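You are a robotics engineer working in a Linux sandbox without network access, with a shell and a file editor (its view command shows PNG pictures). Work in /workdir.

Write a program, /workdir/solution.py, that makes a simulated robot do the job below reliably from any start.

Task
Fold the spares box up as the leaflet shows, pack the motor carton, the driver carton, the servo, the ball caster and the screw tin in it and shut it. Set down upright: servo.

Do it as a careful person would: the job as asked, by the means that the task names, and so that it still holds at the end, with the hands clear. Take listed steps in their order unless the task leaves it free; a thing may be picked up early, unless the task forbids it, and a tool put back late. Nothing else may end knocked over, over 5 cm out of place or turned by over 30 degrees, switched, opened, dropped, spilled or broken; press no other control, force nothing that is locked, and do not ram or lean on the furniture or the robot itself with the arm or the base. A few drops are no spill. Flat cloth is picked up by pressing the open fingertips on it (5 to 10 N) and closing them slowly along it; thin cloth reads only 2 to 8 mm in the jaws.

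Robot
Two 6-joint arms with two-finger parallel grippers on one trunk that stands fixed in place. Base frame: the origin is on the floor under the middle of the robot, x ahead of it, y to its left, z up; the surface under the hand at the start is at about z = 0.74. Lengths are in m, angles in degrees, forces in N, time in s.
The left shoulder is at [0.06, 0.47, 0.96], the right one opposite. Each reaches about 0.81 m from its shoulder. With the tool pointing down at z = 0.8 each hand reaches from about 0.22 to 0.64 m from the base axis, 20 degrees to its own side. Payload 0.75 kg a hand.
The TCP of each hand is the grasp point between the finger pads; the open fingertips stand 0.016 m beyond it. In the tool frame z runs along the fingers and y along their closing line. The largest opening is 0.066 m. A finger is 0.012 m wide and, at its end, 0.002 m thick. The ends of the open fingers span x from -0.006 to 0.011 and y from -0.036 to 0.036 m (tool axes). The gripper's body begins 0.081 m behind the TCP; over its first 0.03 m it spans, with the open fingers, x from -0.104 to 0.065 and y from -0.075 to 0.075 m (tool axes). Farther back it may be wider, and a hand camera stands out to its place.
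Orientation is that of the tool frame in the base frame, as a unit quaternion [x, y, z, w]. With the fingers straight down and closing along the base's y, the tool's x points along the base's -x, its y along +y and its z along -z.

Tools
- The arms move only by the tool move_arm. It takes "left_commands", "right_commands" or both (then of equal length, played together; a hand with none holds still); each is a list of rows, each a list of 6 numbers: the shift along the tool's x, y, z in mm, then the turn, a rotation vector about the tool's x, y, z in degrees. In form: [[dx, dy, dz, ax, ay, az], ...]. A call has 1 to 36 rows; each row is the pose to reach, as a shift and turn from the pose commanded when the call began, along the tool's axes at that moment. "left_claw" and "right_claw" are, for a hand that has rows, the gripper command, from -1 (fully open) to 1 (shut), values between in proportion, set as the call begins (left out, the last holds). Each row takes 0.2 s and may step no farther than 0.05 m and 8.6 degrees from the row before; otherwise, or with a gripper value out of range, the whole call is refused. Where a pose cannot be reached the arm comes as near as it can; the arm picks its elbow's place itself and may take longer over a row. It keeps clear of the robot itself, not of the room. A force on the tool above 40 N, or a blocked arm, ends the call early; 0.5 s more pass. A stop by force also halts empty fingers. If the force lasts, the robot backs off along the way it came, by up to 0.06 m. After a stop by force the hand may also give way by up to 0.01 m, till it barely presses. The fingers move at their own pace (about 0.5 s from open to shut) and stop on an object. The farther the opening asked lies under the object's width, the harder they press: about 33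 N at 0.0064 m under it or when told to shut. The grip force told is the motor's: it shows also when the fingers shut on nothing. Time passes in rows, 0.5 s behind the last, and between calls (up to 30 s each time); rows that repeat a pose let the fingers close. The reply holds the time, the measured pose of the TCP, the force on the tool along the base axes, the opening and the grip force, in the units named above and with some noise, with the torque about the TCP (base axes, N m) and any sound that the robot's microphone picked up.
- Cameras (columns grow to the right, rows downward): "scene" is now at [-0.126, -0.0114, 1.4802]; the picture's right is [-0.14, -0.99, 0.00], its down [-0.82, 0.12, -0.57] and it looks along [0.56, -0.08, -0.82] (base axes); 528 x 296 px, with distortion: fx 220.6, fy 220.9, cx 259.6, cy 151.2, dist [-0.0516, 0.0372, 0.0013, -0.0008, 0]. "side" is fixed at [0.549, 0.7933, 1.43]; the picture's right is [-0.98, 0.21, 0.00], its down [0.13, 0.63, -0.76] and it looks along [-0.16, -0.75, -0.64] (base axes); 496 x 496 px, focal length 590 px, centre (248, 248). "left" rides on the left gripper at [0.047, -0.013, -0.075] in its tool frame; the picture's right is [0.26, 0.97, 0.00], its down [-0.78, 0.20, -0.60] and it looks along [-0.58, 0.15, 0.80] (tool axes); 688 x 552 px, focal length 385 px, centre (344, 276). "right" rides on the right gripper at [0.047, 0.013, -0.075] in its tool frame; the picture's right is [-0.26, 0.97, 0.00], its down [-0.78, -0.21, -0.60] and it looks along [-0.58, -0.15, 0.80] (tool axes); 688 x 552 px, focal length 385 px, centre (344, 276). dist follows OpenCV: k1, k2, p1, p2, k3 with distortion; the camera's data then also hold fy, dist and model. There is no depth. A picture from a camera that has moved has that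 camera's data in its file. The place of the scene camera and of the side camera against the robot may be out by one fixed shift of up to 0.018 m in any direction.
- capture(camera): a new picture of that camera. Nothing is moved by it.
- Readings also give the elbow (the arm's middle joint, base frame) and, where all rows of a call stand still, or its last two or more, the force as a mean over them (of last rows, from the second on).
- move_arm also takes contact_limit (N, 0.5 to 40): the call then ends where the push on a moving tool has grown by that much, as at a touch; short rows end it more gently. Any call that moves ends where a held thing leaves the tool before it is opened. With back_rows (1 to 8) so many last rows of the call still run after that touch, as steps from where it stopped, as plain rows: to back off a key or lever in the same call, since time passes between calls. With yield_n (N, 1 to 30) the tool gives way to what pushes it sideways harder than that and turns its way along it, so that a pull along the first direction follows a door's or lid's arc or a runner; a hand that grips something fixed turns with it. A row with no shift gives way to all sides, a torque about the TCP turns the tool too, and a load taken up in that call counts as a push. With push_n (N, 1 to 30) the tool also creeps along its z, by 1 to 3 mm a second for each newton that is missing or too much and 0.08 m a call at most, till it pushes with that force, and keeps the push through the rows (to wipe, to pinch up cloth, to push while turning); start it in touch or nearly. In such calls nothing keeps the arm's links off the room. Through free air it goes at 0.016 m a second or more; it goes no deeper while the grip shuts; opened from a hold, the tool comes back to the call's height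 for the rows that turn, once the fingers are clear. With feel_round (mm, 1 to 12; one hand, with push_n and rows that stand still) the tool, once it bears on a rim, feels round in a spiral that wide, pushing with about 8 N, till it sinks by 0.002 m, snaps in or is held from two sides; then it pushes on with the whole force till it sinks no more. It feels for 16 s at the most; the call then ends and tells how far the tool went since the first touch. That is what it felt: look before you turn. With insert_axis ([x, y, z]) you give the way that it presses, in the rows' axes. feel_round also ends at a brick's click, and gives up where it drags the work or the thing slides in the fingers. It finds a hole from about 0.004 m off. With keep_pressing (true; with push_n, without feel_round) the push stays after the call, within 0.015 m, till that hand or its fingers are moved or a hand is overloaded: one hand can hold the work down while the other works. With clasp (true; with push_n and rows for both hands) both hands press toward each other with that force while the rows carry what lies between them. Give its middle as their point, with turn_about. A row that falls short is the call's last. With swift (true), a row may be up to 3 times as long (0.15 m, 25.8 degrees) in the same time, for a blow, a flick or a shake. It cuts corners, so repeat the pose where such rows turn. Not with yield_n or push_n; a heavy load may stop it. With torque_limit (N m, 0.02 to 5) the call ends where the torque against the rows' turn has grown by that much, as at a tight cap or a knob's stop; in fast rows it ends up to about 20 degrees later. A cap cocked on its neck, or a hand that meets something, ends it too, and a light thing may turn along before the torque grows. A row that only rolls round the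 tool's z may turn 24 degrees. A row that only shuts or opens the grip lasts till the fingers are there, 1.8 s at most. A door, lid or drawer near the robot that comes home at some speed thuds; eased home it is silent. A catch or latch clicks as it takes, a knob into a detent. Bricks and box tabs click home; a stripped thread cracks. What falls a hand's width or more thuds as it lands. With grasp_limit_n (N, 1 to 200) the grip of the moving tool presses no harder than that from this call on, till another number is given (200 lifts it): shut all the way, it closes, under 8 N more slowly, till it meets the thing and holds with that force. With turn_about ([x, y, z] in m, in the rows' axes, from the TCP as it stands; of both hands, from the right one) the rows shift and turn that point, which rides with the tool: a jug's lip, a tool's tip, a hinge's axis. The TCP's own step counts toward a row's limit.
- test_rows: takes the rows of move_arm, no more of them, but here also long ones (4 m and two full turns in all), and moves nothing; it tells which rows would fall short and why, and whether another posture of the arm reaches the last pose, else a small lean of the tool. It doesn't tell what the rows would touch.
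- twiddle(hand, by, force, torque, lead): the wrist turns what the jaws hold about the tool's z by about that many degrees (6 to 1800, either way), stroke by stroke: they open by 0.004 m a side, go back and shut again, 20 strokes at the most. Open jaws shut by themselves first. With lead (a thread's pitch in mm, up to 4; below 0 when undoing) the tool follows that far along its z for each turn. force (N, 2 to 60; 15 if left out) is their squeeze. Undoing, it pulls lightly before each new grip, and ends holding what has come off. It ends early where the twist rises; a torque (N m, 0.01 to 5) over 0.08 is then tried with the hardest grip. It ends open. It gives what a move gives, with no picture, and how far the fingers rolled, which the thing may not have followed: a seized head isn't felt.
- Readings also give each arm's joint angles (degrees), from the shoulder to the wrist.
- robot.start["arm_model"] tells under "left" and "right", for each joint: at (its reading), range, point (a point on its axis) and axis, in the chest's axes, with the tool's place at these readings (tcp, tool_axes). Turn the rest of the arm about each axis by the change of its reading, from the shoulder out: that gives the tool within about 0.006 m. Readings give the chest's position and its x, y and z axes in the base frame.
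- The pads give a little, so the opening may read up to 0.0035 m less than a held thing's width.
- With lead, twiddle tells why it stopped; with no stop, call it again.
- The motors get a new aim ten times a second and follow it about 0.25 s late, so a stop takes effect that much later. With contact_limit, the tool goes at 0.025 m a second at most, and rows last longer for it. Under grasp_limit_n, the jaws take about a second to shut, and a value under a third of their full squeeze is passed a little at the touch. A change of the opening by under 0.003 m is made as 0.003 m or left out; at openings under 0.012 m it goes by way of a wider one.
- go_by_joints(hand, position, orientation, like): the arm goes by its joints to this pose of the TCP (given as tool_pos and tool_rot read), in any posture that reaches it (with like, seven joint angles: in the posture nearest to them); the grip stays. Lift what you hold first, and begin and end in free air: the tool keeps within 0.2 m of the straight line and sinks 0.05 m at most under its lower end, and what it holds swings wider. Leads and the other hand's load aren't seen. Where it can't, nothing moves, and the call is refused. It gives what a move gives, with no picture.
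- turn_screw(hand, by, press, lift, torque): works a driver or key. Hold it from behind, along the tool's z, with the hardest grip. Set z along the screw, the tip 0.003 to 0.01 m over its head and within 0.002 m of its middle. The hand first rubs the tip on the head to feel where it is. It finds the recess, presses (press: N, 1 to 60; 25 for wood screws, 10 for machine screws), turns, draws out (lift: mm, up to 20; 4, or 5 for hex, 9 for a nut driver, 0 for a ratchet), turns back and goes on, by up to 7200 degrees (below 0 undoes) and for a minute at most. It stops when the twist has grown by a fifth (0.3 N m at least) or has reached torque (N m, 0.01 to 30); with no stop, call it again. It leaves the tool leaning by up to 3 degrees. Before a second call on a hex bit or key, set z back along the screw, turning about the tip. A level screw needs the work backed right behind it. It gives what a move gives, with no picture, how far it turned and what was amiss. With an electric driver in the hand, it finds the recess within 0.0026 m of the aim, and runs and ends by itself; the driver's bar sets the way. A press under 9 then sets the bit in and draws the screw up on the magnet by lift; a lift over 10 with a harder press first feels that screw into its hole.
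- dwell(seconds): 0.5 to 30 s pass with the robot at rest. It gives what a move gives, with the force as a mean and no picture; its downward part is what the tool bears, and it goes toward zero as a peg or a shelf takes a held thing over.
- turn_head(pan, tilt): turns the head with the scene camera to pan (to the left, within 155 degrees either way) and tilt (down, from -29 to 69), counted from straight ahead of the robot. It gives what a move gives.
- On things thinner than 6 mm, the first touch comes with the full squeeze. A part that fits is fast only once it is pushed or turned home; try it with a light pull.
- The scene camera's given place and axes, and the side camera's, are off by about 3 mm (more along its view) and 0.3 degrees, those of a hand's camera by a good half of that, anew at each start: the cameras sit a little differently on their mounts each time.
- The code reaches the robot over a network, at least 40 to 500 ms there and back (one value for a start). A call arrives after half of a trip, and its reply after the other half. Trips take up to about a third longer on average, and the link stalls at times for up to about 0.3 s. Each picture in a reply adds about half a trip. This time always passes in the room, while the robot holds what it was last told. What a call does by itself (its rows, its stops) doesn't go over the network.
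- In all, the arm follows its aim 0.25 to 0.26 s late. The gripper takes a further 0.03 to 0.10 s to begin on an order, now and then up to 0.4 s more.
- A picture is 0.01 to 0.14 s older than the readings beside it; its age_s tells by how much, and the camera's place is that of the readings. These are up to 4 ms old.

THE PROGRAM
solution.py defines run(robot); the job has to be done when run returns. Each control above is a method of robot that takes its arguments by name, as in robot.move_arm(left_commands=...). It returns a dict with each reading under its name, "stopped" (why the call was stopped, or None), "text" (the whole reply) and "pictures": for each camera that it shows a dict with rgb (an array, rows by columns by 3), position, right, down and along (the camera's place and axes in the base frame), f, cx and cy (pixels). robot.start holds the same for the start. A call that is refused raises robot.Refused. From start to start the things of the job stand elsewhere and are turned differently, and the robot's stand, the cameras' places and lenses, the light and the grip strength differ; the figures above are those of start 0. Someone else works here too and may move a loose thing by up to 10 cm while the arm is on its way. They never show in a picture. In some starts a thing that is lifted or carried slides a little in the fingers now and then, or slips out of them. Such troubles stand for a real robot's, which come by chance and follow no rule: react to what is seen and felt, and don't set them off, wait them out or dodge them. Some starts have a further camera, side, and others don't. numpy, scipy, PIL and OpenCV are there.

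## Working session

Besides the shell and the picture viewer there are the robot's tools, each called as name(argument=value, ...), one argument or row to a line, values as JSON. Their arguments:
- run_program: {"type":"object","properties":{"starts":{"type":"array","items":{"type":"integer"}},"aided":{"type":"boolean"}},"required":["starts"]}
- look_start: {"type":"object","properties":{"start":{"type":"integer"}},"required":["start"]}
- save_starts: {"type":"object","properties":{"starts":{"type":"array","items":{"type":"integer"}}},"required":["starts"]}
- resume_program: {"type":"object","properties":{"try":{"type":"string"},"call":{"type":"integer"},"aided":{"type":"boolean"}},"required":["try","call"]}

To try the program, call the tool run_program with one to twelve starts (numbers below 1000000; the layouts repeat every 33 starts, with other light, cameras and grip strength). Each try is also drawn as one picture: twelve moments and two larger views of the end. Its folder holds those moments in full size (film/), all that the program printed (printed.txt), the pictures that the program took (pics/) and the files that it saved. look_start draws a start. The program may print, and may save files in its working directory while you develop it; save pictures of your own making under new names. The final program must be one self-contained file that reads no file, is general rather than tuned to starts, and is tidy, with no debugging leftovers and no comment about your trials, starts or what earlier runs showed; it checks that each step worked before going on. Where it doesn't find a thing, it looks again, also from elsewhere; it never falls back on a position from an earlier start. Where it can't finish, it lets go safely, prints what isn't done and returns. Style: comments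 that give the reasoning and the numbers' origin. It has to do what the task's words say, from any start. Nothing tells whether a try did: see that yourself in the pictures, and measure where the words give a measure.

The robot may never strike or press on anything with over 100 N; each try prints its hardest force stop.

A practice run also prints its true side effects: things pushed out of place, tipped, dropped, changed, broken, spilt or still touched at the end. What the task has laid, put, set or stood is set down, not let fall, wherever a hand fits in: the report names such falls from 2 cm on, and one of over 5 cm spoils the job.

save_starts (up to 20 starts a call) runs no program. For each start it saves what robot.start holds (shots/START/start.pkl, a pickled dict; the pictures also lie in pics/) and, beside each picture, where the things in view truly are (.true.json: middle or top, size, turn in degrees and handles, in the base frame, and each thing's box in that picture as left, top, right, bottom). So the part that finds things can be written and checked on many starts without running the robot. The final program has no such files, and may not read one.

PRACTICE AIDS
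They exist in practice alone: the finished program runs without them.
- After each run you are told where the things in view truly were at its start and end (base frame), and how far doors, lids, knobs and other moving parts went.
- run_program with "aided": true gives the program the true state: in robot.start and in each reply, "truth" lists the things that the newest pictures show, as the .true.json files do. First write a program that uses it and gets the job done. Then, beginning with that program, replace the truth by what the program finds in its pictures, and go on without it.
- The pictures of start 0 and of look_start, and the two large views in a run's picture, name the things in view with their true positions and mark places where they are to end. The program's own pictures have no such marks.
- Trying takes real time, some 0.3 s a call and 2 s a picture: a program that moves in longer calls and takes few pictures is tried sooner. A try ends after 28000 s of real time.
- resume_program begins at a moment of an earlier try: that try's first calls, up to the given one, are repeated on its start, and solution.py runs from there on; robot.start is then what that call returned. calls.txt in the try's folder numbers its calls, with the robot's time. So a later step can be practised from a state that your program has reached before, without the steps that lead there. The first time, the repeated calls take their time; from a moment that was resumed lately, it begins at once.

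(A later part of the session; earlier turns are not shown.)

View /workdir/pics/t.png

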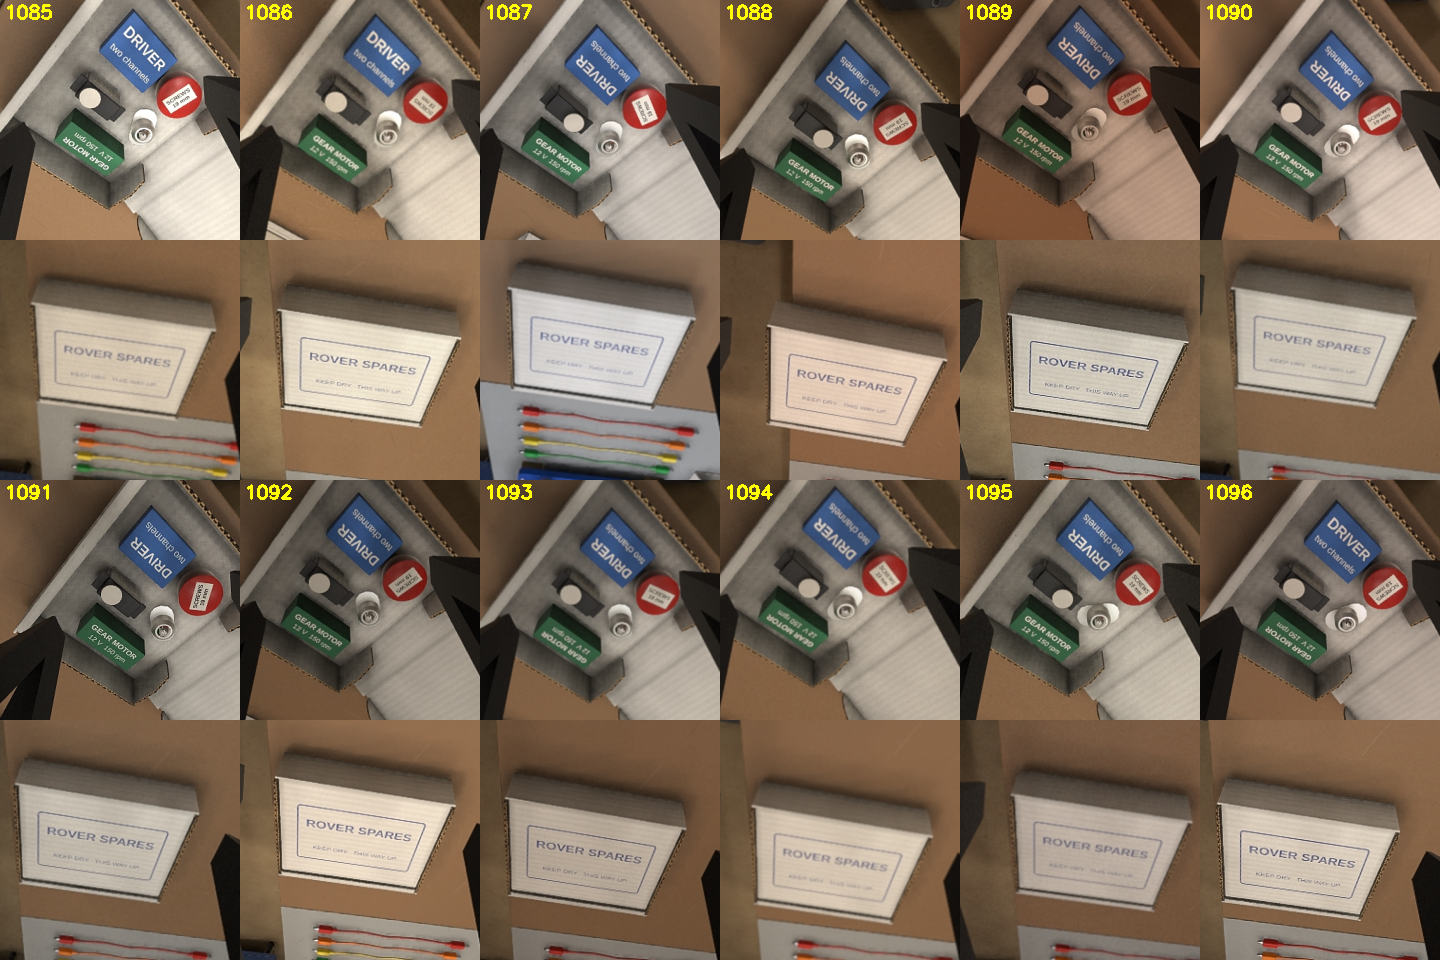

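run_program(
  starts=[1097,1099,1100,1101,1102,1103,1104,1105,1106],
  aided=false,
)

```text
start 1097: the program ran to its end; ended at 1658 s after 830 calls; force stops 0; side effects: none; picture: runs/086_start1097/film.png
truly, at the start (base frame, m): spares box middle [0.459, 0.132, 0.741], turned -3.0 degrees; motor carton middle [0.62, -0.093, 0.755], turned -68.0 degrees; spares box inside top [0.459, 0.134, 0.743], turned -3.0 degrees; driver carton middle [0.505, -0.132, 0.749], turned -92.0 degrees; servo middle [0.292, -0.09, 0.755], turned -82.0 degrees; ball caster middle [0.434, -0.139, 0.751], turned -166.0 degrees; screw tin middle [0.272, 0.035, 0.75], turned 59.0 degrees; spares box left side middle [0.345, 0.138, 0.741], turned to 0.0 degrees (shut 90.0, open 0.0); spares box left back ear middle [0.35, 0.237, 0.741], turned to 0.0 degrees (shut 90.0, open 0.0); spares box back wall middle [0.464, 0.231, 0.741], turned to -0.0 degrees (shut 90.0, open 0.0); spares box left front ear middle [0.34, 0.036, 0.741], turned to -0.0 degrees (shut 90.0, open 0.0); spares box front wall middle [0.454, 0.033, 0.741], turned to -0.0 degrees (shut 90.0, open 0.0); spares box wall top middle [0.452, 0.007, 0.741], turned to -0.0 degrees (shut 90.0, open 0.0); spares box left lid wing middle [0.365, 0.333, 0.741], turned to 0.0 degrees (shut 90.0, open 0.0); spares box lid middle [0.469, 0.325, 0.741], turned to 0.0 degrees (shut 90.0, open 0.0); spares box inner wall middle [0.451, -0.018, 0.741], turned to 0.0 degrees (shut 90.0, open 0.0)
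truly, at the end (base frame, m): spares box middle [0.354, 0.002, 0.741], turned 0.0 degrees; motor carton middle [0.408, 0.01, 0.758], turned -89.0 degrees; spares box inside top [0.354, 0.004, 0.743], turned 0.0 degrees; driver carton middle [0.308, -0.019, 0.752], turned -91.0 degrees; servo middle [0.361, -0.017, 0.758], turned -90.0 degrees; ball caster middle [0.36, 0.043, 0.754], turned -172.0 degrees; screw tin middle [0.31, 0.041, 0.753], turned 72.0 degrees; green plug middle [0.331, -0.365, 0.746], turned -90.0 degrees; yellow plug middle [0.331, -0.32, 0.746], turned -90.0 degrees; green lead middle [0.455, -0.367, 0.743]; yellow lead middle [0.455, -0.322, 0.743]; orange plug middle [0.331, -0.275, 0.746], turned -90.0 degrees; orange lead middle [0.455, -0.277, 0.743]; red plug middle [0.331, -0.23, 0.746], turned -90.0 degrees; green plug middle [0.579, -0.365, 0.746], turned -90.0 degrees; red lead middle [0.455, -0.232, 0.743]
truly, parts that move: spares box left side turns from 90 (shut) to 0 (open) degrees: 0 at the start, -0.1 to 130.2 on the way, 90.2 at the end; spares box left back ear turns from 90 (shut) to 0 (open) degrees: 0 at the start, 0 to 142 on the way, 89.4 at the end; spares box back wall turns from 90 (shut) to 0 (open) degrees: -0 at the start, -2 to 90.6 on the way, 87.2 at the end; spares box left front ear turns from 90 (shut) to 0 (open) degrees: -0 at the start, -1.4 to 141.5 on the way, 89.6 at the end; spares box front wall turns from 90 (shut) to 0 (open) degrees: -0 at the start, -1.5 to 91.3 on the way, 89.4 at the end; spares box wall top turns from 90 (shut) to 0 (open) degrees: -0 at the start, -0.1 to 97.3 on the way, 85.5 at the end; spares box left lid wing turns from 90 (shut) to 0 (open) degrees: 0 at the start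, 0 to 142.6 on the way, 87.7 at the end; spares box lid turns from 90 (shut) to 0 (open) degrees: 0 at the start, -1.6 to 93.4 on the way, 93.4 at the end

start 1099: the program ran to its end; ended at 1477 s after 795 calls; force stops 0; side effects: none; picture: runs/086_start1099/film.png
truly, at the start (base frame, m): spares box middle [0.433, 0.094, 0.741], turned 27.0 degrees; motor carton middle [0.648, -0.135, 0.755], turned 149.0 degrees; spares box inside top [0.432, 0.096, 0.743], turned 27.0 degrees; driver carton middle [0.527, -0.158, 0.749], turned -75.0 degrees; servo middle [0.306, -0.222, 0.755], turned 152.0 degrees; ball caster middle [0.284, -0.069, 0.751], turned 30.0 degrees; screw tin middle [0.372, -0.152, 0.75], turned 139.0 degrees; spares box left side middle [0.331, 0.042, 0.741], turned to 0.0 degrees (shut 90.0, open 0.0); spares box left back ear middle [0.286, 0.13, 0.741], turned to 0.0 degrees (shut 90.0, open 0.0); spares box left front ear middle [0.378, -0.049, 0.741], turned to -0.0 degrees (shut 90.0, open 0.0); spares box back wall middle [0.387, 0.182, 0.741], turned to -0.0 degrees (shut 90.0, open 0.0); red plug middle [0.331, -0.28, 0.746], turned -90.0 degrees; spares box front wall middle [0.478, 0.006, 0.741], turned to -0.0 degrees (shut 90.0, open 0.0); spares box wall top middle [0.49, -0.017, 0.741], turned to -0.0 degrees (shut 90.0, open 0.0); spares box left lid wing middle [0.25, 0.221, 0.741], turned to 0.0 degrees (shut 90.0, open 0.0); orange plug middle [0.331, -0.325, 0.746], turned -90.0 degrees
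truly, at the end (base frame, m): spares box middle [0.35, 0.0, 0.741], turned -1.0 degrees; motor carton middle [0.402, 0.009, 0.758], turned -91.0 degrees; spares box inside top [0.35, 0.002, 0.743], turned -1.0 degrees; driver carton middle [0.304, -0.019, 0.752], turned -91.0 degrees; servo middle [0.356, -0.017, 0.758], turned 90.0 degrees; ball caster middle [0.359, 0.041, 0.754], turned 7.0 degrees; screw tin middle [0.307, 0.04, 0.753], turned 138.0 degrees; green plug middle [0.331, -0.415, 0.746], turned -90.0 degrees; yellow plug middle [0.331, -0.37, 0.746], turned -90.0 degrees; green lead middle [0.455, -0.417, 0.743]; orange plug middle [0.331, -0.325, 0.746], turned -90.0 degrees; yellow lead middle [0.455, -0.372, 0.743]; red plug middle [0.331, -0.28, 0.746], turned -90.0 degrees; orange lead middle [0.455, -0.327, 0.743]; red lead middle [0.455, -0.282, 0.743]; green plug middle [0.579, -0.415, 0.746], turned -90.0 degrees
truly, parts that move: spares box left side turns from 90 (shut) to 0 (open) degrees: 0 at the start, -0.1 to 130.6 on the way, 88.6 at the end; spares box left back ear turns from 90 (shut) to 0 (open) degrees: 0 at the start, 0 to 142.2 on the way, 89.3 at the end; spares box left front ear turns from 90 (shut) to 0 (open) degrees: -0 at the start, -1.3 to 140 on the way, 89.6 at the end; spares box back wall turns from 90 (shut) to 0 (open) degrees: -0 at the start, -1.3 to 90.6 on the way, 87.4 at the end; spares box front wall turns from 90 (shut) to 0 (open) degrees: -0 at the start, -0.9 to 91.1 on the way, 89.4 at the end; spares box wall top turns from 90 (shut) to 0 (open) degrees: -0 at the start, -0.2 to 96.4 on the way, 84.5 at the end; spares box left lid wing turns from 90 (shut) to 0 (open) degrees: 0 at the start,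 0 to 145.8 on the way, 86.7 at the end; spares box lid flap turns from 90 (shut) to 0 (open) degrees: 0 at the start, -15.7 to 106 on the way, 85.1 at the end

start 1100: the program ran to its end; ended at 1958 s after 904 calls; force stops 0; side effects: none; picture: runs/086_start1100/film.png
truly, at the start (base frame, m): spares box middle [0.389, 0.207, 0.741], turned 28.0 degrees; motor carton middle [0.49, -0.101, 0.755], turned 126.0 degrees; spares box inside top [0.388, 0.208, 0.743], turned 28.0 degrees; driver carton middle [0.593, -0.084, 0.749], turned -155.0 degrees; servo middle [0.436, -0.015, 0.755], turned -152.0 degrees; ball caster middle [0.356, -0.051, 0.751], turned 69.0 degrees; screw tin middle [0.28, 0.033, 0.75], turned -33.0 degrees; spares box left side middle [0.288, 0.153, 0.741], turned to 0.0 degrees (shut 90.0, open 0.0); red plug middle [0.331, -0.18, 0.746], turned -90.0 degrees; spares box left back ear middle [0.242, 0.241, 0.741], turned to 0.0 degrees (shut 90.0, open 0.0); orange plug middle [0.331, -0.225, 0.746], turned -90.0 degrees; spares box back wall middle [0.343, 0.294, 0.741], turned to -0.0 degrees (shut 90.0, open 0.0); spares box left front ear middle [0.335, 0.063, 0.741], turned to -0.0 degrees (shut 90.0, open 0.0); spares box front wall middle [0.435, 0.119, 0.741], turned to -0.0 degrees (shut 90.0, open 0.0); spares box wall top middle [0.447, 0.096, 0.741], turned to -0.0 degrees (shut 90.0, open 0.0); yellow plug middle [0.331, -0.27, 0.746], turned -90.0 degrees
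truly, at the end (base frame, m): spares box middle [0.361, -0.001, 0.741], turned -2.0 degrees; motor carton middle [0.413, 0.006, 0.758], turned -92.0 degrees; spares box inside top [0.361, 0.0, 0.743], turned -2.0 degrees; driver carton middle [0.314, -0.019, 0.752], turned -91.0 degrees; servo middle [0.369, -0.02, 0.758], turned -91.0 degrees; ball caster middle [0.367, 0.039, 0.754], turned 75.0 degrees; screw tin middle [0.314, 0.041, 0.753], turned 39.0 degrees; green plug middle [0.331, -0.315, 0.746], turned -90.0 degrees; green lead middle [0.455, -0.317, 0.743]; yellow plug middle [0.331, -0.27, 0.746], turned -90.0 degrees; yellow lead middle [0.455, -0.272, 0.743]; orange plug middle [0.331, -0.225, 0.746], turned -90.0 degrees; orange lead middle [0.455, -0.227, 0.743]; green plug middle [0.579, -0.315, 0.746], turned -90.0 degrees; red plug middle [0.331, -0.18, 0.746], turned -90.0 degrees; yellow plug middle [0.579, -0.27, 0.746], turned -90.0 degrees
truly, parts that move: spares box left side turns from 90 (shut) to 0 (open) degrees: 0 at the start, -0.1 to 131.3 on the way, 89.2 at the end; spares box left back ear turns from 90 (shut) to 0 (open) degrees: 0 at the start, 0 to 142.8 on the way, 89.3 at the end; spares box back wall turns from 90 (shut) to 0 (open) degrees: -0 at the start, -1.3 to 90.6 on the way, 87.2 at the end; spares box left front ear turns from 90 (shut) to 0 (open) degrees: -0 at the start, -1.9 to 141 on the way, 89.6 at the end; spares box front wall turns from 90 (shut) to 0 (open) degrees: -0 at the start, -3.9 to 91.4 on the way, 89.4 at the end; spares box wall top turns from 90 (shut) to 0 (open) degrees: -0 at the start, -0.1 to 95.5 on the way, 87.9 at the end; spares box lid flap turns from 90 (shut) to 0 (open) degrees: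 0 at the start, -13.6 to 113.9 on the way, 84.6 at the end; spares box right lid wing turns from 90 (shut) to 0 (open) degrees: 0 at the start, 0 to 143.7 on the way, 87.5 at the end

start 1101: the program ran to its end; ended at 1391 s after 800 calls; force stops 0; side effects: none; picture: runs/086_start1101/film.png
truly, at the start (base frame, m): spares box middle [0.467, 0.108, 0.741], turned 6.0 degrees; motor carton middle [0.348, -0.147, 0.755], turned 162.0 degrees; spares box inside top [0.467, 0.109, 0.743], turned 6.0 degrees; driver carton middle [0.514, -0.132, 0.749], turned -87.0 degrees; servo middle [0.589, -0.137, 0.755], turned -144.0 degrees; ball caster middle [0.312, -0.221, 0.751], turned -63.0 degrees; screw tin middle [0.308, -0.058, 0.75], turned 129.0 degrees; red plug middle [0.331, -0.28, 0.746], turned -90.0 degrees; spares box left side middle [0.353, 0.095, 0.741], turned to 0.0 degrees (shut 90.0, open 0.0); orange plug middle [0.331, -0.325, 0.746], turned -90.0 degrees; red lead middle [0.455, -0.282, 0.743]; spares box left back ear middle [0.343, 0.194, 0.741], turned to 0.0 degrees (shut 90.0, open 0.0); spares box left front ear middle [0.364, -0.006, 0.741], turned to -0.0 degrees (shut 90.0, open 0.0); yellow plug middle [0.331, -0.37, 0.746], turned -90.0 degrees; orange lead middle [0.455, -0.327, 0.743]; yellow lead middle [0.455, -0.372, 0.743]
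truly, at the end (base frame, m): spares box middle [0.358, -0.003, 0.741], turned -1.0 degrees; motor carton middle [0.41, 0.002, 0.758], turned -91.0 degrees; spares box inside top [0.358, -0.002, 0.743], turned -1.0 degrees; driver carton middle [0.312, -0.025, 0.752], turned -91.0 degrees; servo middle [0.364, -0.025, 0.758], turned -91.0 degrees; ball caster middle [0.367, 0.038, 0.754], turned -58.0 degrees; screw tin middle [0.312, 0.036, 0.753], turned 142.0 degrees; green plug middle [0.331, -0.415, 0.746], turned -90.0 degrees; yellow plug middle [0.331, -0.37, 0.746], turned -90.0 degrees; green lead middle [0.455, -0.417, 0.743]; orange plug middle [0.331, -0.325, 0.746], turned -90.0 degrees; yellow lead middle [0.455, -0.372, 0.743]; orange lead middle [0.455, -0.327, 0.743]; red plug middle [0.331, -0.28, 0.746], turned -90.0 degrees; red lead middle [0.455, -0.282, 0.743]; green plug middle [0.579, -0.415, 0.746], turned -90.0 degrees
truly, parts that move: spares box left side turns from 90 (shut) to 0 (open) degrees: 0 at the start, 0 to 130.8 on the way, 88.6 at the end; spares box left back ear turns from 90 (shut) to 0 (open) degrees: 0 at the start, 0 to 142.2 on the way, 89.6 at the end; spares box left front ear turns from 90 (shut) to 0 (open) degrees: -0 at the start, -1.3 to 140.7 on the way, 89.6 at the end; spares box lid flap turns from 90 (shut) to 0 (open) degrees: 0 at the start, -16 to 105 on the way, 83.9 at the end; spares box left lid wing turns from 90 (shut) to 0 (open) degrees: 0 at the start, -0.4 to 146.9 on the way, 87.6 at the end; spares box back wall turns from 90 (shut) to 0 (open) degrees: -0 at the start, -1.3 to 90.6 on the way, 87.3 at the end; spares box lid turns from 90 (shut) to 0 (open) degrees: 0 at the start, -0.5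 to 94.1 on the way, 94.1 at the end; spares box right lid wing turns from 90 (shut) to 0 (open) degrees: 0 at the start, 0 to 145.2 on the way, 87.6 at the end

start 1102: the program ran to its end; ended at 1602 s after 823 calls; force stops 0; side effects: none; picture: runs/086_start1102/film.png
truly, at the start (base frame, m): spares box middle [0.447, 0.121, 0.741], turned -12.0 degrees; motor carton middle [0.629, -0.102, 0.755], turned -132.0 degrees; spares box inside top [0.447, 0.122, 0.743], turned -12.0 degrees; driver carton middle [0.533, -0.161, 0.749], turned 87.0 degrees; servo middle [0.458, -0.131, 0.755], turned 108.0 degrees; ball caster middle [0.394, -0.171, 0.751], turned 3.0 degrees; screw tin middle [0.29, -0.064, 0.75], turned 106.0 degrees; spares box left side middle [0.335, 0.144, 0.741], turned to 0.0 degrees (shut 90.0, open 0.0); spares box left front ear middle [0.314, 0.044, 0.741], turned to -0.0 degrees (shut 90.0, open 0.0); red lead middle [0.455, -0.282, 0.743]; spares box left back ear middle [0.355, 0.241, 0.741], turned to 0.0 degrees (shut 90.0, open 0.0); orange lead middle [0.455, -0.327, 0.743]; red plug middle [0.331, -0.28, 0.746], turned -90.0 degrees; orange plug middle [0.331, -0.325, 0.746], turned -90.0 degrees; spares box front wall middle [0.426, 0.024, 0.741], turned to -0.0 degrees (shut 90.0, open 0.0); yellow lead middle [0.455, -0.372, 0.743]
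truly, at the end (base frame, m): spares box middle [0.361, -0.003, 0.741], turned -1.0 degrees; motor carton middle [0.415, 0.001, 0.758], turned -91.0 degrees; spares box inside top [0.361, -0.002, 0.743], turned -1.0 degrees; driver carton middle [0.315, -0.024, 0.752], turned 89.0 degrees; servo middle [0.366, -0.024, 0.758], turned 90.0 degrees; ball caster middle [0.37, 0.037, 0.754], turned 3.0 degrees; screw tin middle [0.317, 0.035, 0.753], turned 110.0 degrees; green plug middle [0.331, -0.415, 0.746], turned -90.0 degrees; yellow plug middle [0.331, -0.37, 0.746], turned -90.0 degrees; green lead middle [0.455, -0.417, 0.743]; orange plug middle [0.331, -0.325, 0.746], turned -90.0 degrees; yellow lead middle [0.455, -0.372, 0.743]; orange lead middle [0.455, -0.327, 0.743]; red plug middle [0.331, -0.28, 0.746], turned -90.0 degrees; red lead middle [0.455, -0.282, 0.743]; green plug middle [0.579, -0.415, 0.746], turned -90.0 degrees
truly, parts that move: spares box left side turns from 90 (shut) to 0 (open) degrees: 0 at the start, -0.1 to 131.9 on the way, 88.7 at the end; spares box left front ear turns from 90 (shut) to 0 (open) degrees: -0 at the start, -1.2 to 140 on the way, 89.6 at the end; spares box left back ear turns from 90 (shut) to 0 (open) degrees: 0 at the start, 0 to 142.4 on the way, 89.5 at the end; spares box front wall turns from 90 (shut) to 0 (open) degrees: -0 at the start, -0.2 to 90.8 on the way, 89.4 at the end; spares box left lid wing turns from 90 (shut) to 0 (open) degrees: 0 at the start, -0.1 to 144.2 on the way, 87.5 at the end; spares box lid flap turns from 90 (shut) to 0 (open) degrees: 0 at the start, -15.7 to 111.3 on the way, 85.9 at the end; spares box back wall turns from 90 (shut) to 0 (open) degrees: -0 at the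 start, -1.6 to 90.6 on the way, 87.8 at the end; spares box lid turns from 90 (shut) to 0 (open) degrees: 0 at the start, -0.8 to 92.3 on the way, 92.3 at the end
beginning the step anew: stopped in row 7 (right hand): the held thing left the tool; the commanded pose is now the measured one

start 1103: the program ran to its end; ended at 1665 s after 802 calls; force stops 1, the hardest at 40 N; side effects: none; picture: runs/086_start1103/film.png
truly, at the start (base frame, m): spares box middle [0.445, 0.057, 0.741], turned -1.0 degrees; motor carton middle [0.647, -0.132, 0.755], turned 175.0 degrees; spares box inside top [0.445, 0.059, 0.743], turned -1.0 degrees; driver carton middle [0.516, -0.17, 0.749], turned -91.0 degrees; servo middle [0.438, -0.212, 0.755], turned -94.0 degrees; ball caster middle [0.385, -0.16, 0.751], turned -137.0 degrees; screw tin middle [0.294, -0.171, 0.75], turned -173.0 degrees; spares box left side middle [0.331, 0.059, 0.741], turned to 0.0 degrees (shut 90.0, open 0.0); spares box left front ear middle [0.33, -0.043, 0.741], turned to -0.0 degrees (shut 90.0, open 0.0); spares box left back ear middle [0.332, 0.158, 0.741], turned to 0.0 degrees (shut 90.0, open 0.0); spares box front wall middle [0.444, -0.042, 0.741], turned to -0.0 degrees (shut 90.0, open 0.0); spares box wall top middle [0.443, -0.068, 0.741], turned to -0.0 degrees (shut 90.0, open 0.0); spares box back wall middle [0.446, 0.157, 0.741], turned to -0.0 degrees (shut 90.0, open 0.0); spares box inner wall middle [0.443, -0.093, 0.741], turned to 0.0 degrees (shut 90.0, open 0.0); red plug middle [0.331, -0.28, 0.746], turned -90.0 degrees; orange plug middle [0.331, -0.325, 0.746], turned -90.0 degrees
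truly, at the end (base frame, m): spares box middle [0.365, -0.004, 0.741], turned -2.0 degrees; motor carton middle [0.418, 0.0, 0.758], turned -92.0 degrees; spares box inside top [0.365, -0.003, 0.743], turned -2.0 degrees; driver carton middle [0.32, -0.024, 0.752], turned -92.0 degrees; servo middle [0.372, -0.024, 0.758], turned -89.0 degrees; ball caster middle [0.372, 0.036, 0.754], turned -132.0 degrees; screw tin middle [0.32, 0.032, 0.753], turned -174.0 degrees; green plug middle [0.331, -0.415, 0.746], turned -90.0 degrees; yellow plug middle [0.331, -0.37, 0.746], turned -90.0 degrees; green lead middle [0.455, -0.417, 0.743]; orange plug middle [0.331, -0.325, 0.746], turned -90.0 degrees; yellow lead middle [0.455, -0.372, 0.743]; orange lead middle [0.455, -0.327, 0.743]; red plug middle [0.331, -0.28, 0.746], turned -90.0 degrees; red lead middle [0.455, -0.282, 0.743]; green plug middle [0.579, -0.415, 0.746], turned -90.0 degrees
truly, parts that move: spares box left side turns from 90 (shut) to 0 (open) degrees: 0 at the start, -0.1 to 130.5 on the way, 88.7 at the end; spares box left front ear turns from 90 (shut) to 0 (open) degrees: -0 at the start, -1.3 to 141.3 on the way, 89.6 at the end; spares box left back ear turns from 90 (shut) to 0 (open) degrees: 0 at the start, 0 to 142.1 on the way, 89.4 at the end; spares box front wall turns from 90 (shut) to 0 (open) degrees: -0 at the start, -2.5 to 91.2 on the way, 89.4 at the end; spares box wall top turns from 90 (shut) to 0 (open) degrees: -0 at the start, -0.1 to 97.1 on the way, 85.4 at the end; spares box back wall turns from 90 (shut) to 0 (open) degrees: -0 at the start, -2.1 to 90.6 on the way, 87.3 at the end; spares box inner wall turns from 90 (shut) to 0 (open) degrees: 0 at the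 start, -0.1 to 109.4 on the way, 95.2 at the end; spares box lid flap turns from 90 (shut) to 0 (open) degrees: 0 at the start, -14 to 104.5 on the way, 84 at the end
beginning the step anew: stopped in row 1 (left hand): the force on the tool passed its limit at 40 N (the readings are from after the stop); the commanded pose is now the measured one
beginning the step anew: the ball caster has been moved

start 1104: the program ran to its end; ended at 1353 s after 784 calls; force stops 0; side effects: none; picture: runs/086_start1104/film.png
truly, at the start (base frame, m): spares box middle [0.398, 0.004, 0.741], turned 11.0 degrees; motor carton middle [0.591, -0.226, 0.755], turned -20.0 degrees; spares box inside top [0.398, 0.006, 0.743], turned 11.0 degrees; driver carton middle [0.447, -0.222, 0.749], turned -128.0 degrees; servo middle [0.388, -0.228, 0.755], turned -94.0 degrees; ball caster middle [0.555, -0.151, 0.751], turned -4.0 degrees; screw tin middle [0.309, -0.207, 0.75], turned -152.0 degrees; red lead middle [0.405, -0.332, 0.743]; spares box left side middle [0.286, -0.017, 0.741], turned to 0.0 degrees (shut 90.0, open 0.0); spares box left back ear middle [0.268, 0.08, 0.741], turned to 0.0 degrees (shut 90.0, open 0.0); orange lead middle [0.405, -0.377, 0.743]; red plug middle [0.281, -0.33, 0.746], turned -90.0 degrees; spares box inner wall middle [0.426, -0.144, 0.741], turned to 0.0 degrees (shut 90.0, open 0.0); spares box back wall middle [0.38, 0.102, 0.741], turned to -0.0 degrees (shut 90.0, open 0.0); spares box wall top middle [0.422, -0.119, 0.741], turned to -0.0 degrees (shut 90.0, open 0.0); red plug middle [0.529, -0.33, 0.746], turned -90.0 degrees
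truly, at the end (base frame, m): spares box middle [0.361, -0.002, 0.741], turned -1.0 degrees; motor carton middle [0.413, 0.005, 0.758], turned 91.0 degrees; spares box inside top [0.361, -0.001, 0.743], turned -1.0 degrees; driver carton middle [0.315, -0.023, 0.752], turned -90.0 degrees; servo middle [0.366, -0.024, 0.758], turned -91.0 degrees; ball caster middle [0.368, 0.038, 0.754], turned 0.0 degrees; screw tin middle [0.316, 0.036, 0.753], turned -153.0 degrees; green plug middle [0.281, -0.465, 0.746], turned -90.0 degrees; green lead middle [0.405, -0.467, 0.743]; yellow plug middle [0.281, -0.42, 0.746], turned -90.0 degrees; yellow lead middle [0.405, -0.422, 0.743]; orange plug middle [0.281, -0.375, 0.746], turned -90.0 degrees; orange lead middle [0.405, -0.377, 0.743]; red plug middle [0.281, -0.33, 0.746], turned -90.0 degrees; red lead middle [0.405, -0.332, 0.743]; green plug middle [0.529, -0.465, 0.746], turned -90.0 degrees
truly, parts that move: spares box left side turns from 90 (shut) to 0 (open) degrees: 0 at the start, -0.1 to 130.7 on the way, 88.7 at the end; spares box left back ear turns from 90 (shut) to 0 (open) degrees: 0 at the start, 0 to 142.3 on the way, 89.6 at the end; spares box inner wall turns from 90 (shut) to 0 (open) degrees: 0 at the start, 0 to 109.8 on the way, 97.1 at the end; spares box back wall turns from 90 (shut) to 0 (open) degrees: -0 at the start, -1.6 to 90.6 on the way, 87.2 at the end; spares box wall top turns from 90 (shut) to 0 (open) degrees: -0 at the start, -0.2 to 97.3 on the way, 83.4 at the end; spares box lid flap turns from 90 (shut) to 0 (open) degrees: 0 at the start, -15.2 to 104 on the way, 84.9 at the end; spares box lid turns from 90 (shut) to 0 (open) degrees: 0 at the start, -9.3 to 93.2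 on the way, 93.2 at the end; spares box right back ear turns from 90 (shut) to 0 (open) degrees: 0 at the start, 0 to 142.4 on the way, 89.6 at the end
beginning the step anew: the driver carton has been moved

start 1105: the program ran to its end; ended at 1466 s after 794 calls; force stops 0; side effects: none; picture: runs/086_start1105/film.png
truly, at the start (base frame, m): spares box middle [0.384, 0.081, 0.741], turned -4.0 degrees; motor carton middle [0.387, -0.274, 0.755], turned 4.0 degrees; spares box inside top [0.384, 0.082, 0.743], turned -4.0 degrees; driver carton middle [0.444, -0.165, 0.749], turned 89.0 degrees; servo middle [0.556, -0.189, 0.755], turned -146.0 degrees; ball caster middle [0.372, -0.206, 0.751], turned -133.0 degrees; screw tin middle [0.332, -0.137, 0.75], turned -14.0 degrees; spares box left side middle [0.27, 0.089, 0.741], turned to 0.0 degrees (shut 90.0, open 0.0); spares box front wall middle [0.377, -0.018, 0.741], turned to -0.0 degrees (shut 90.0, open 0.0); spares box back wall middle [0.391, 0.18, 0.741], turned to -0.0 degrees (shut 90.0, open 0.0); spares box left front ear middle [0.263, -0.013, 0.741], turned to -0.0 degrees (shut 90.0, open 0.0); spares box wall top middle [0.375, -0.044, 0.741], turned to -0.0 degrees (shut 90.0, open 0.0); spares box left back ear middle [0.278, 0.187, 0.741], turned to 0.0 degrees (shut 90.0, open 0.0); spares box inner wall middle [0.373, -0.07, 0.741], turned to 0.0 degrees (shut 90.0, open 0.0); spares box right side middle [0.498, 0.072, 0.741], turned to 0.0 degrees (shut 90.0, open 0.0); red lead middle [0.405, -0.332, 0.743]
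truly, at the end (base frame, m): spares box middle [0.358, -0.001, 0.741], turned -1.0 degrees; motor carton middle [0.411, 0.008, 0.758], turned 90.0 degrees; spares box inside top [0.358, 0.001, 0.743], turned -1.0 degrees; driver carton middle [0.312, -0.021, 0.752], turned 89.0 degrees; servo middle [0.364, -0.022, 0.758], turned -91.0 degrees; ball caster middle [0.365, 0.039, 0.754], turned -127.0 degrees; screw tin middle [0.313, 0.038, 0.753], turned -14.0 degrees; green plug middle [0.281, -0.465, 0.746], turned -90.0 degrees; yellow plug middle [0.281, -0.42, 0.746], turned -90.0 degrees; green lead middle [0.405, -0.467, 0.743]; yellow lead middle [0.405, -0.422, 0.743]; orange plug middle [0.281, -0.375, 0.746], turned -90.0 degrees; orange lead middle [0.405, -0.377, 0.743]; red plug middle [0.281, -0.33, 0.746], turned -90.0 degrees; red lead middle [0.405, -0.332, 0.743]; green plug middle [0.529, -0.465, 0.746], turned -90.0 degrees
truly, parts that move: spares box left side turns from 90 (shut) to 0 (open) degrees: 0 at the start, -0.1 to 130.4 on the way, 89.2 at the end; spares box front wall turns from 90 (shut) to 0 (open) degrees: -0 at the start, -0.6 to 91.4 on the way, 89.5 at the end; spares box back wall turns from 90 (shut) to 0 (open) degrees: -0 at the start, -1.6 to 90.6 on the way, 87.2 at the end; spares box left front ear turns from 90 (shut) to 0 (open) degrees: -0 at the start, -1.4 to 141.2 on the way, 89.6 at the end; spares box wall top turns from 90 (shut) to 0 (open) degrees: -0 at the start, -0.1 to 97.5 on the way, 84.1 at the end; spares box left back ear turns from 90 (shut) to 0 (open) degrees: 0 at the start, 0 to 142 on the way, 89.5 at the end; spares box inner wall turns from 90 (shut) to 0 (open) degrees: 0 at the start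, -0.1 to 108.9 on the way, 96.4 at the end; spares box right side turns from 90 (shut) to 0 (open) degrees: 0 at the start, -0.1 to 130.9 on the way, 89.2 at the end

start 1106: the program ran to its end; ended at 1672 s after 775 calls; force stops 1, the hardest at 40 N; side effects: none; picture: runs/086_start1106/film.png
truly, at the start (base frame, m): spares box middle [0.392, 0.031, 0.741], turned -25.0 degrees; motor carton middle [0.637, -0.259, 0.755], turned -148.0 degrees; spares box inside top [0.393, 0.033, 0.743], turned -25.0 degrees; driver carton middle [0.546, -0.162, 0.749], turned -147.0 degrees; servo middle [0.298, -0.144, 0.755], turned 78.0 degrees; ball caster middle [0.29, -0.229, 0.751], turned 145.0 degrees; screw tin middle [0.372, -0.251, 0.75], turned -174.0 degrees; red plug middle [0.331, -0.33, 0.746], turned -90.0 degrees; orange plug middle [0.331, -0.375, 0.746], turned -90.0 degrees; yellow plug middle [0.331, -0.42, 0.746], turned -90.0 degrees; red lead middle [0.455, -0.332, 0.743]; orange lead middle [0.455, -0.377, 0.743]; green plug middle [0.331, -0.465, 0.746], turned -90.0 degrees; yellow lead middle [0.455, -0.422, 0.743]; green lead middle [0.455, -0.467, 0.743]; spares box left side middle [0.288, 0.079, 0.741], turned to 0.0 degrees (shut 90.0, open 0.0)
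truly, at the end (base frame, m): spares box middle [0.361, -0.002, 0.741], turned -1.0 degrees; motor carton middle [0.413, 0.003, 0.758], turned -91.0 degrees; spares box inside top [0.361, -0.001, 0.743], turned -1.0 degrees; driver carton middle [0.315, -0.023, 0.752], turned -91.0 degrees; servo middle [0.366, -0.025, 0.758], turned 89.0 degrees; ball caster middle [0.369, 0.04, 0.754], turned 154.0 degrees; screw tin middle [0.315, 0.034, 0.753], turned -174.0 degrees; green plug middle [0.331, -0.465, 0.746], turned -90.0 degrees; yellow plug middle [0.331, -0.42, 0.746], turned -90.0 degrees; orange plug middle [0.331, -0.375, 0.746], turned -90.0 degrees; green lead middle [0.455, -0.467, 0.743]; yellow lead middle [0.455, -0.422, 0.743]; red plug middle [0.331, -0.33, 0.746], turned -90.0 degrees; orange lead middle [0.455, -0.377, 0.743]; red lead middle [0.455, -0.332, 0.743]; orange t-shirt middle [0.533, 0.69, 0.77], its own corners (two of the hem, then the upper outer ends) [[0.456, 0.71, 0.742], [0.522, 0.661, 0.745], [0.521, 0.604, 0.741], [0.478, 0.779, 0.741]], the middle of its top edge [0.632, 0.665, 0.749], 18% lying open
truly, parts that move: spares box left side turns from 90 (shut) to 0 (open) degrees: 0 at the start, -0.1 to 132.9 on the way, 89.2 at the end; spares box left back ear turns from 90 (shut) to 0 (open) degrees: 0 at the start, 0 to 141.5 on the way, 89.6 at the end; spares box back wall turns from 90 (shut) to 0 (open) degrees: -0 at the start, -2.7 to 90.6 on the way, 87.3 at the end; spares box left lid wing turns from 90 (shut) to 0 (open) degrees: 0 at the start, -0.3 to 143.6 on the way, 87.5 at the end; spares box lid turns from 90 (shut) to 0 (open) degrees: 0 at the start, -4.8 to 93.1 on the way, 93.1 at the end; spares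 box right back ear turns from 90 (shut) to 0 (open) degrees: 0 at the start, 0 to 142 on the way, 89.6 at the end; spares box right lid wing turns from 90 (shut) to 0 (open) degrees: 0 at the start, 0 to 144.6 on the way, 87.5 at the end; spares box lid flap turns from 90 (shut) to 0 (open) degrees: 0 at the start, -13.8 to 104.1 on the way, 85 at the end
beginning the step anew: stopped in row 3 (left hand): the force on the tool passed its limit at 40 N (the readings are from after the stop); the commanded pose is now the measured one
```

```bash
cd /workdir/v; python t_last.py 086; for d in ../runs/084_* ../runs/085_* ../runs/086_*; do if [ -s $d/printed.txt ]; then echo $d; cut -c1-130 $d/printed.txt; fi; done; for s in 084_start1084 086_start1103 086_start1106; do echo == $s; grep -n -i -B3 -A2 "passed its limit\|40 N" ../runs/$s/calls.txt | cut -c1-260 | head -30; done; cmp ../solution.py solution_082.py && echo same
```

```text
../runs/084_start1079
beginning the step anew: the motor carton has been moved
../runs/084_start1082
beginning the step anew: the driver carton has been moved
../runs/084_start1084
beginning the step anew: stopped in row 1 (left hand): the force on the tool passed its limit at 40 N (the readings are from after
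../runs/084_start1098
beginning the step anew: stopped in row 6 (right hand): the held thing left the tool; the commanded pose is now the measured one
beginning the step anew: the servo has been moved
../runs/085_start1085
beginning the step anew: stopped in row 5 (right hand): the held thing left the tool; the commanded pose is now the measured one
beginning the step anew: the motor carton has been moved
../runs/085_start1090
beginning the step anew: the ball caster has been moved
../runs/086_start1102
beginning the step anew: stopped in row 7 (right hand): the held thing left the tool; the commanded pose is now the measured one
../runs/086_start1103
beginning the step anew: stopped in row 1 (left hand): the force on the tool passed its limit at 40 N (the readings are from after
beginning the step anew: the ball caster has been moved
../runs/086_start1104
beginning the step anew: the driver carton has been moved
../runs/086_start1106
beginning the step anew: stopped in row 3 (left hand): the force on the tool passed its limit at 40 N (the readings are from after
== 084_start1084
== 086_start1103
== 086_start1106
same
```

View /workdir/pics/t.png

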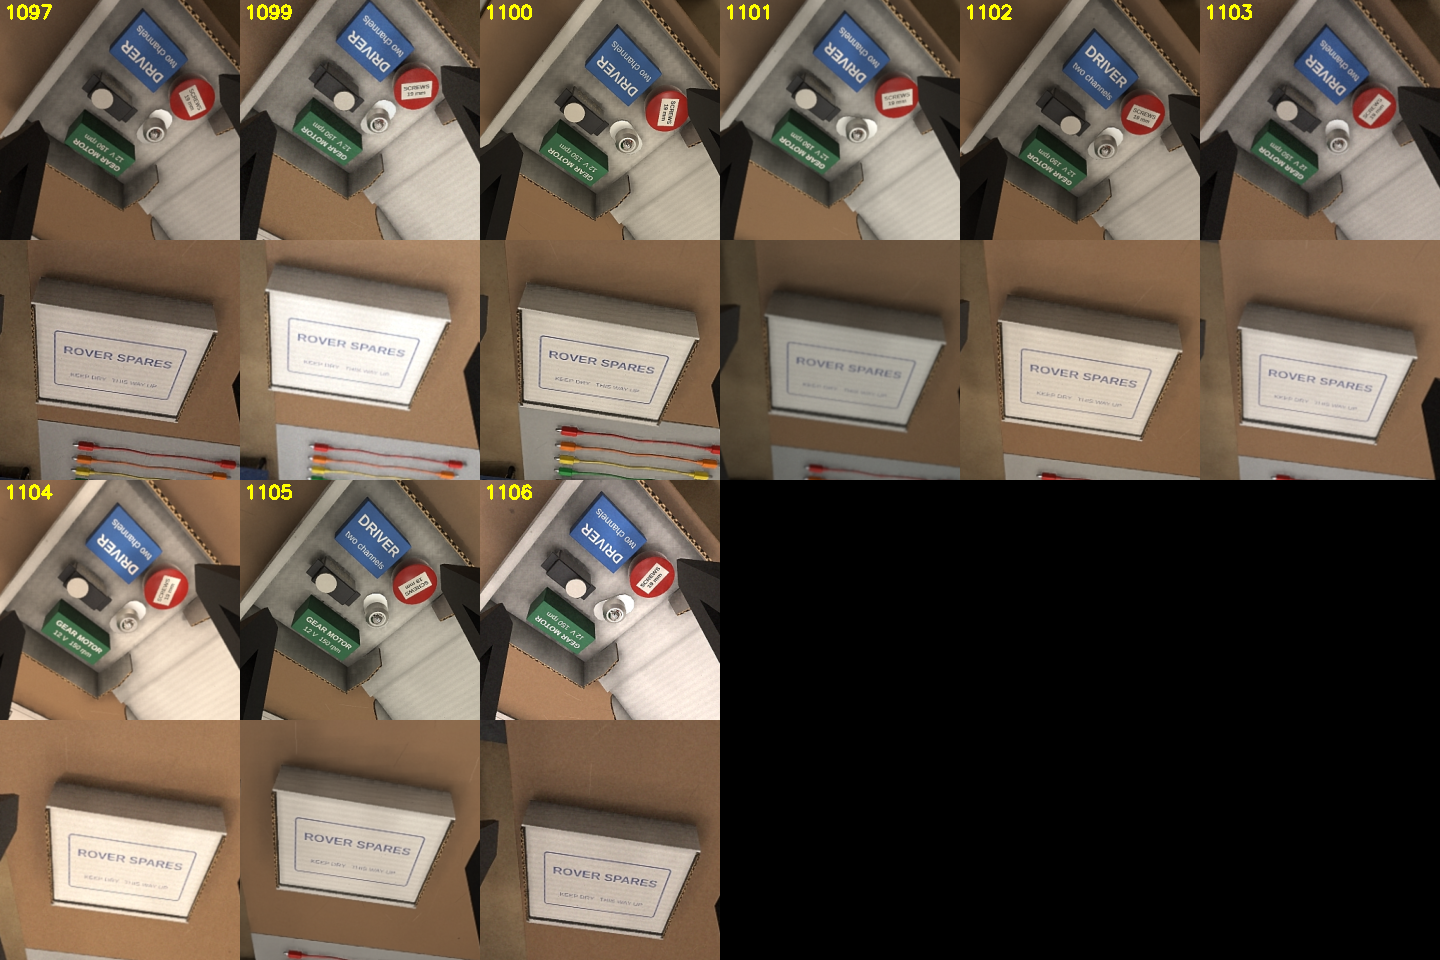

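```bash
cd /workdir; grep -n "^import\|^from" solution.py; echo "--- file access / leftovers:"; grep -n -i "open(\|imwrite\|imread\|pickle\|truth\|np\.load\|np\.save\|debug\|TODO\|start [0-9]\|trial" solution.py | head; echo "--- calls"; ls runs/086_start1103; head -3 runs/086_start1103/calls.txt | cut -c1-200; for s in 084_start1084 086_start1103 086_start1106; do echo == $s; grep -n -i "stop\|force" runs/$s/calls.txt | grep -v -i "touch" | cut -c1-200 | head -8; done
```

```text
15:import re
16:from collections import namedtuple
17:from functools import partial
18:from itertools import islice, product, tee
20:import cv2
21:import numpy as np
22:from scipy.spatial.transform import Rotation as Rot
--- file access / leftovers:
2116:        todo = sorted(filter(self.in_the_way, self.things), key=lambda n: n != "ball caster")
2117:        if todo:
2119:        for name in todo:
2122:        return not todo
2145:        todo = [e for e in (REAR, FRONT) if ("ear", s, e) not in self.firm]
2146:        if not todo:
2153:        for e in todo:
2236:        todo = [name for name in THINGS if name not in self.packed or not self.look_inside(name, inside)]
2237:        if "servo" not in todo and self.toppled("servo"):
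2241:        missing = self.find_all(todo)
--- calls
calls.txt
film
film.png
pics
printed.txt
solution.py
1 1.5 s move_arm
2 4.0 s go_by_joints
3 5.5 s move_arm
== 084_start1084
== 086_start1103
== 086_start1106
```

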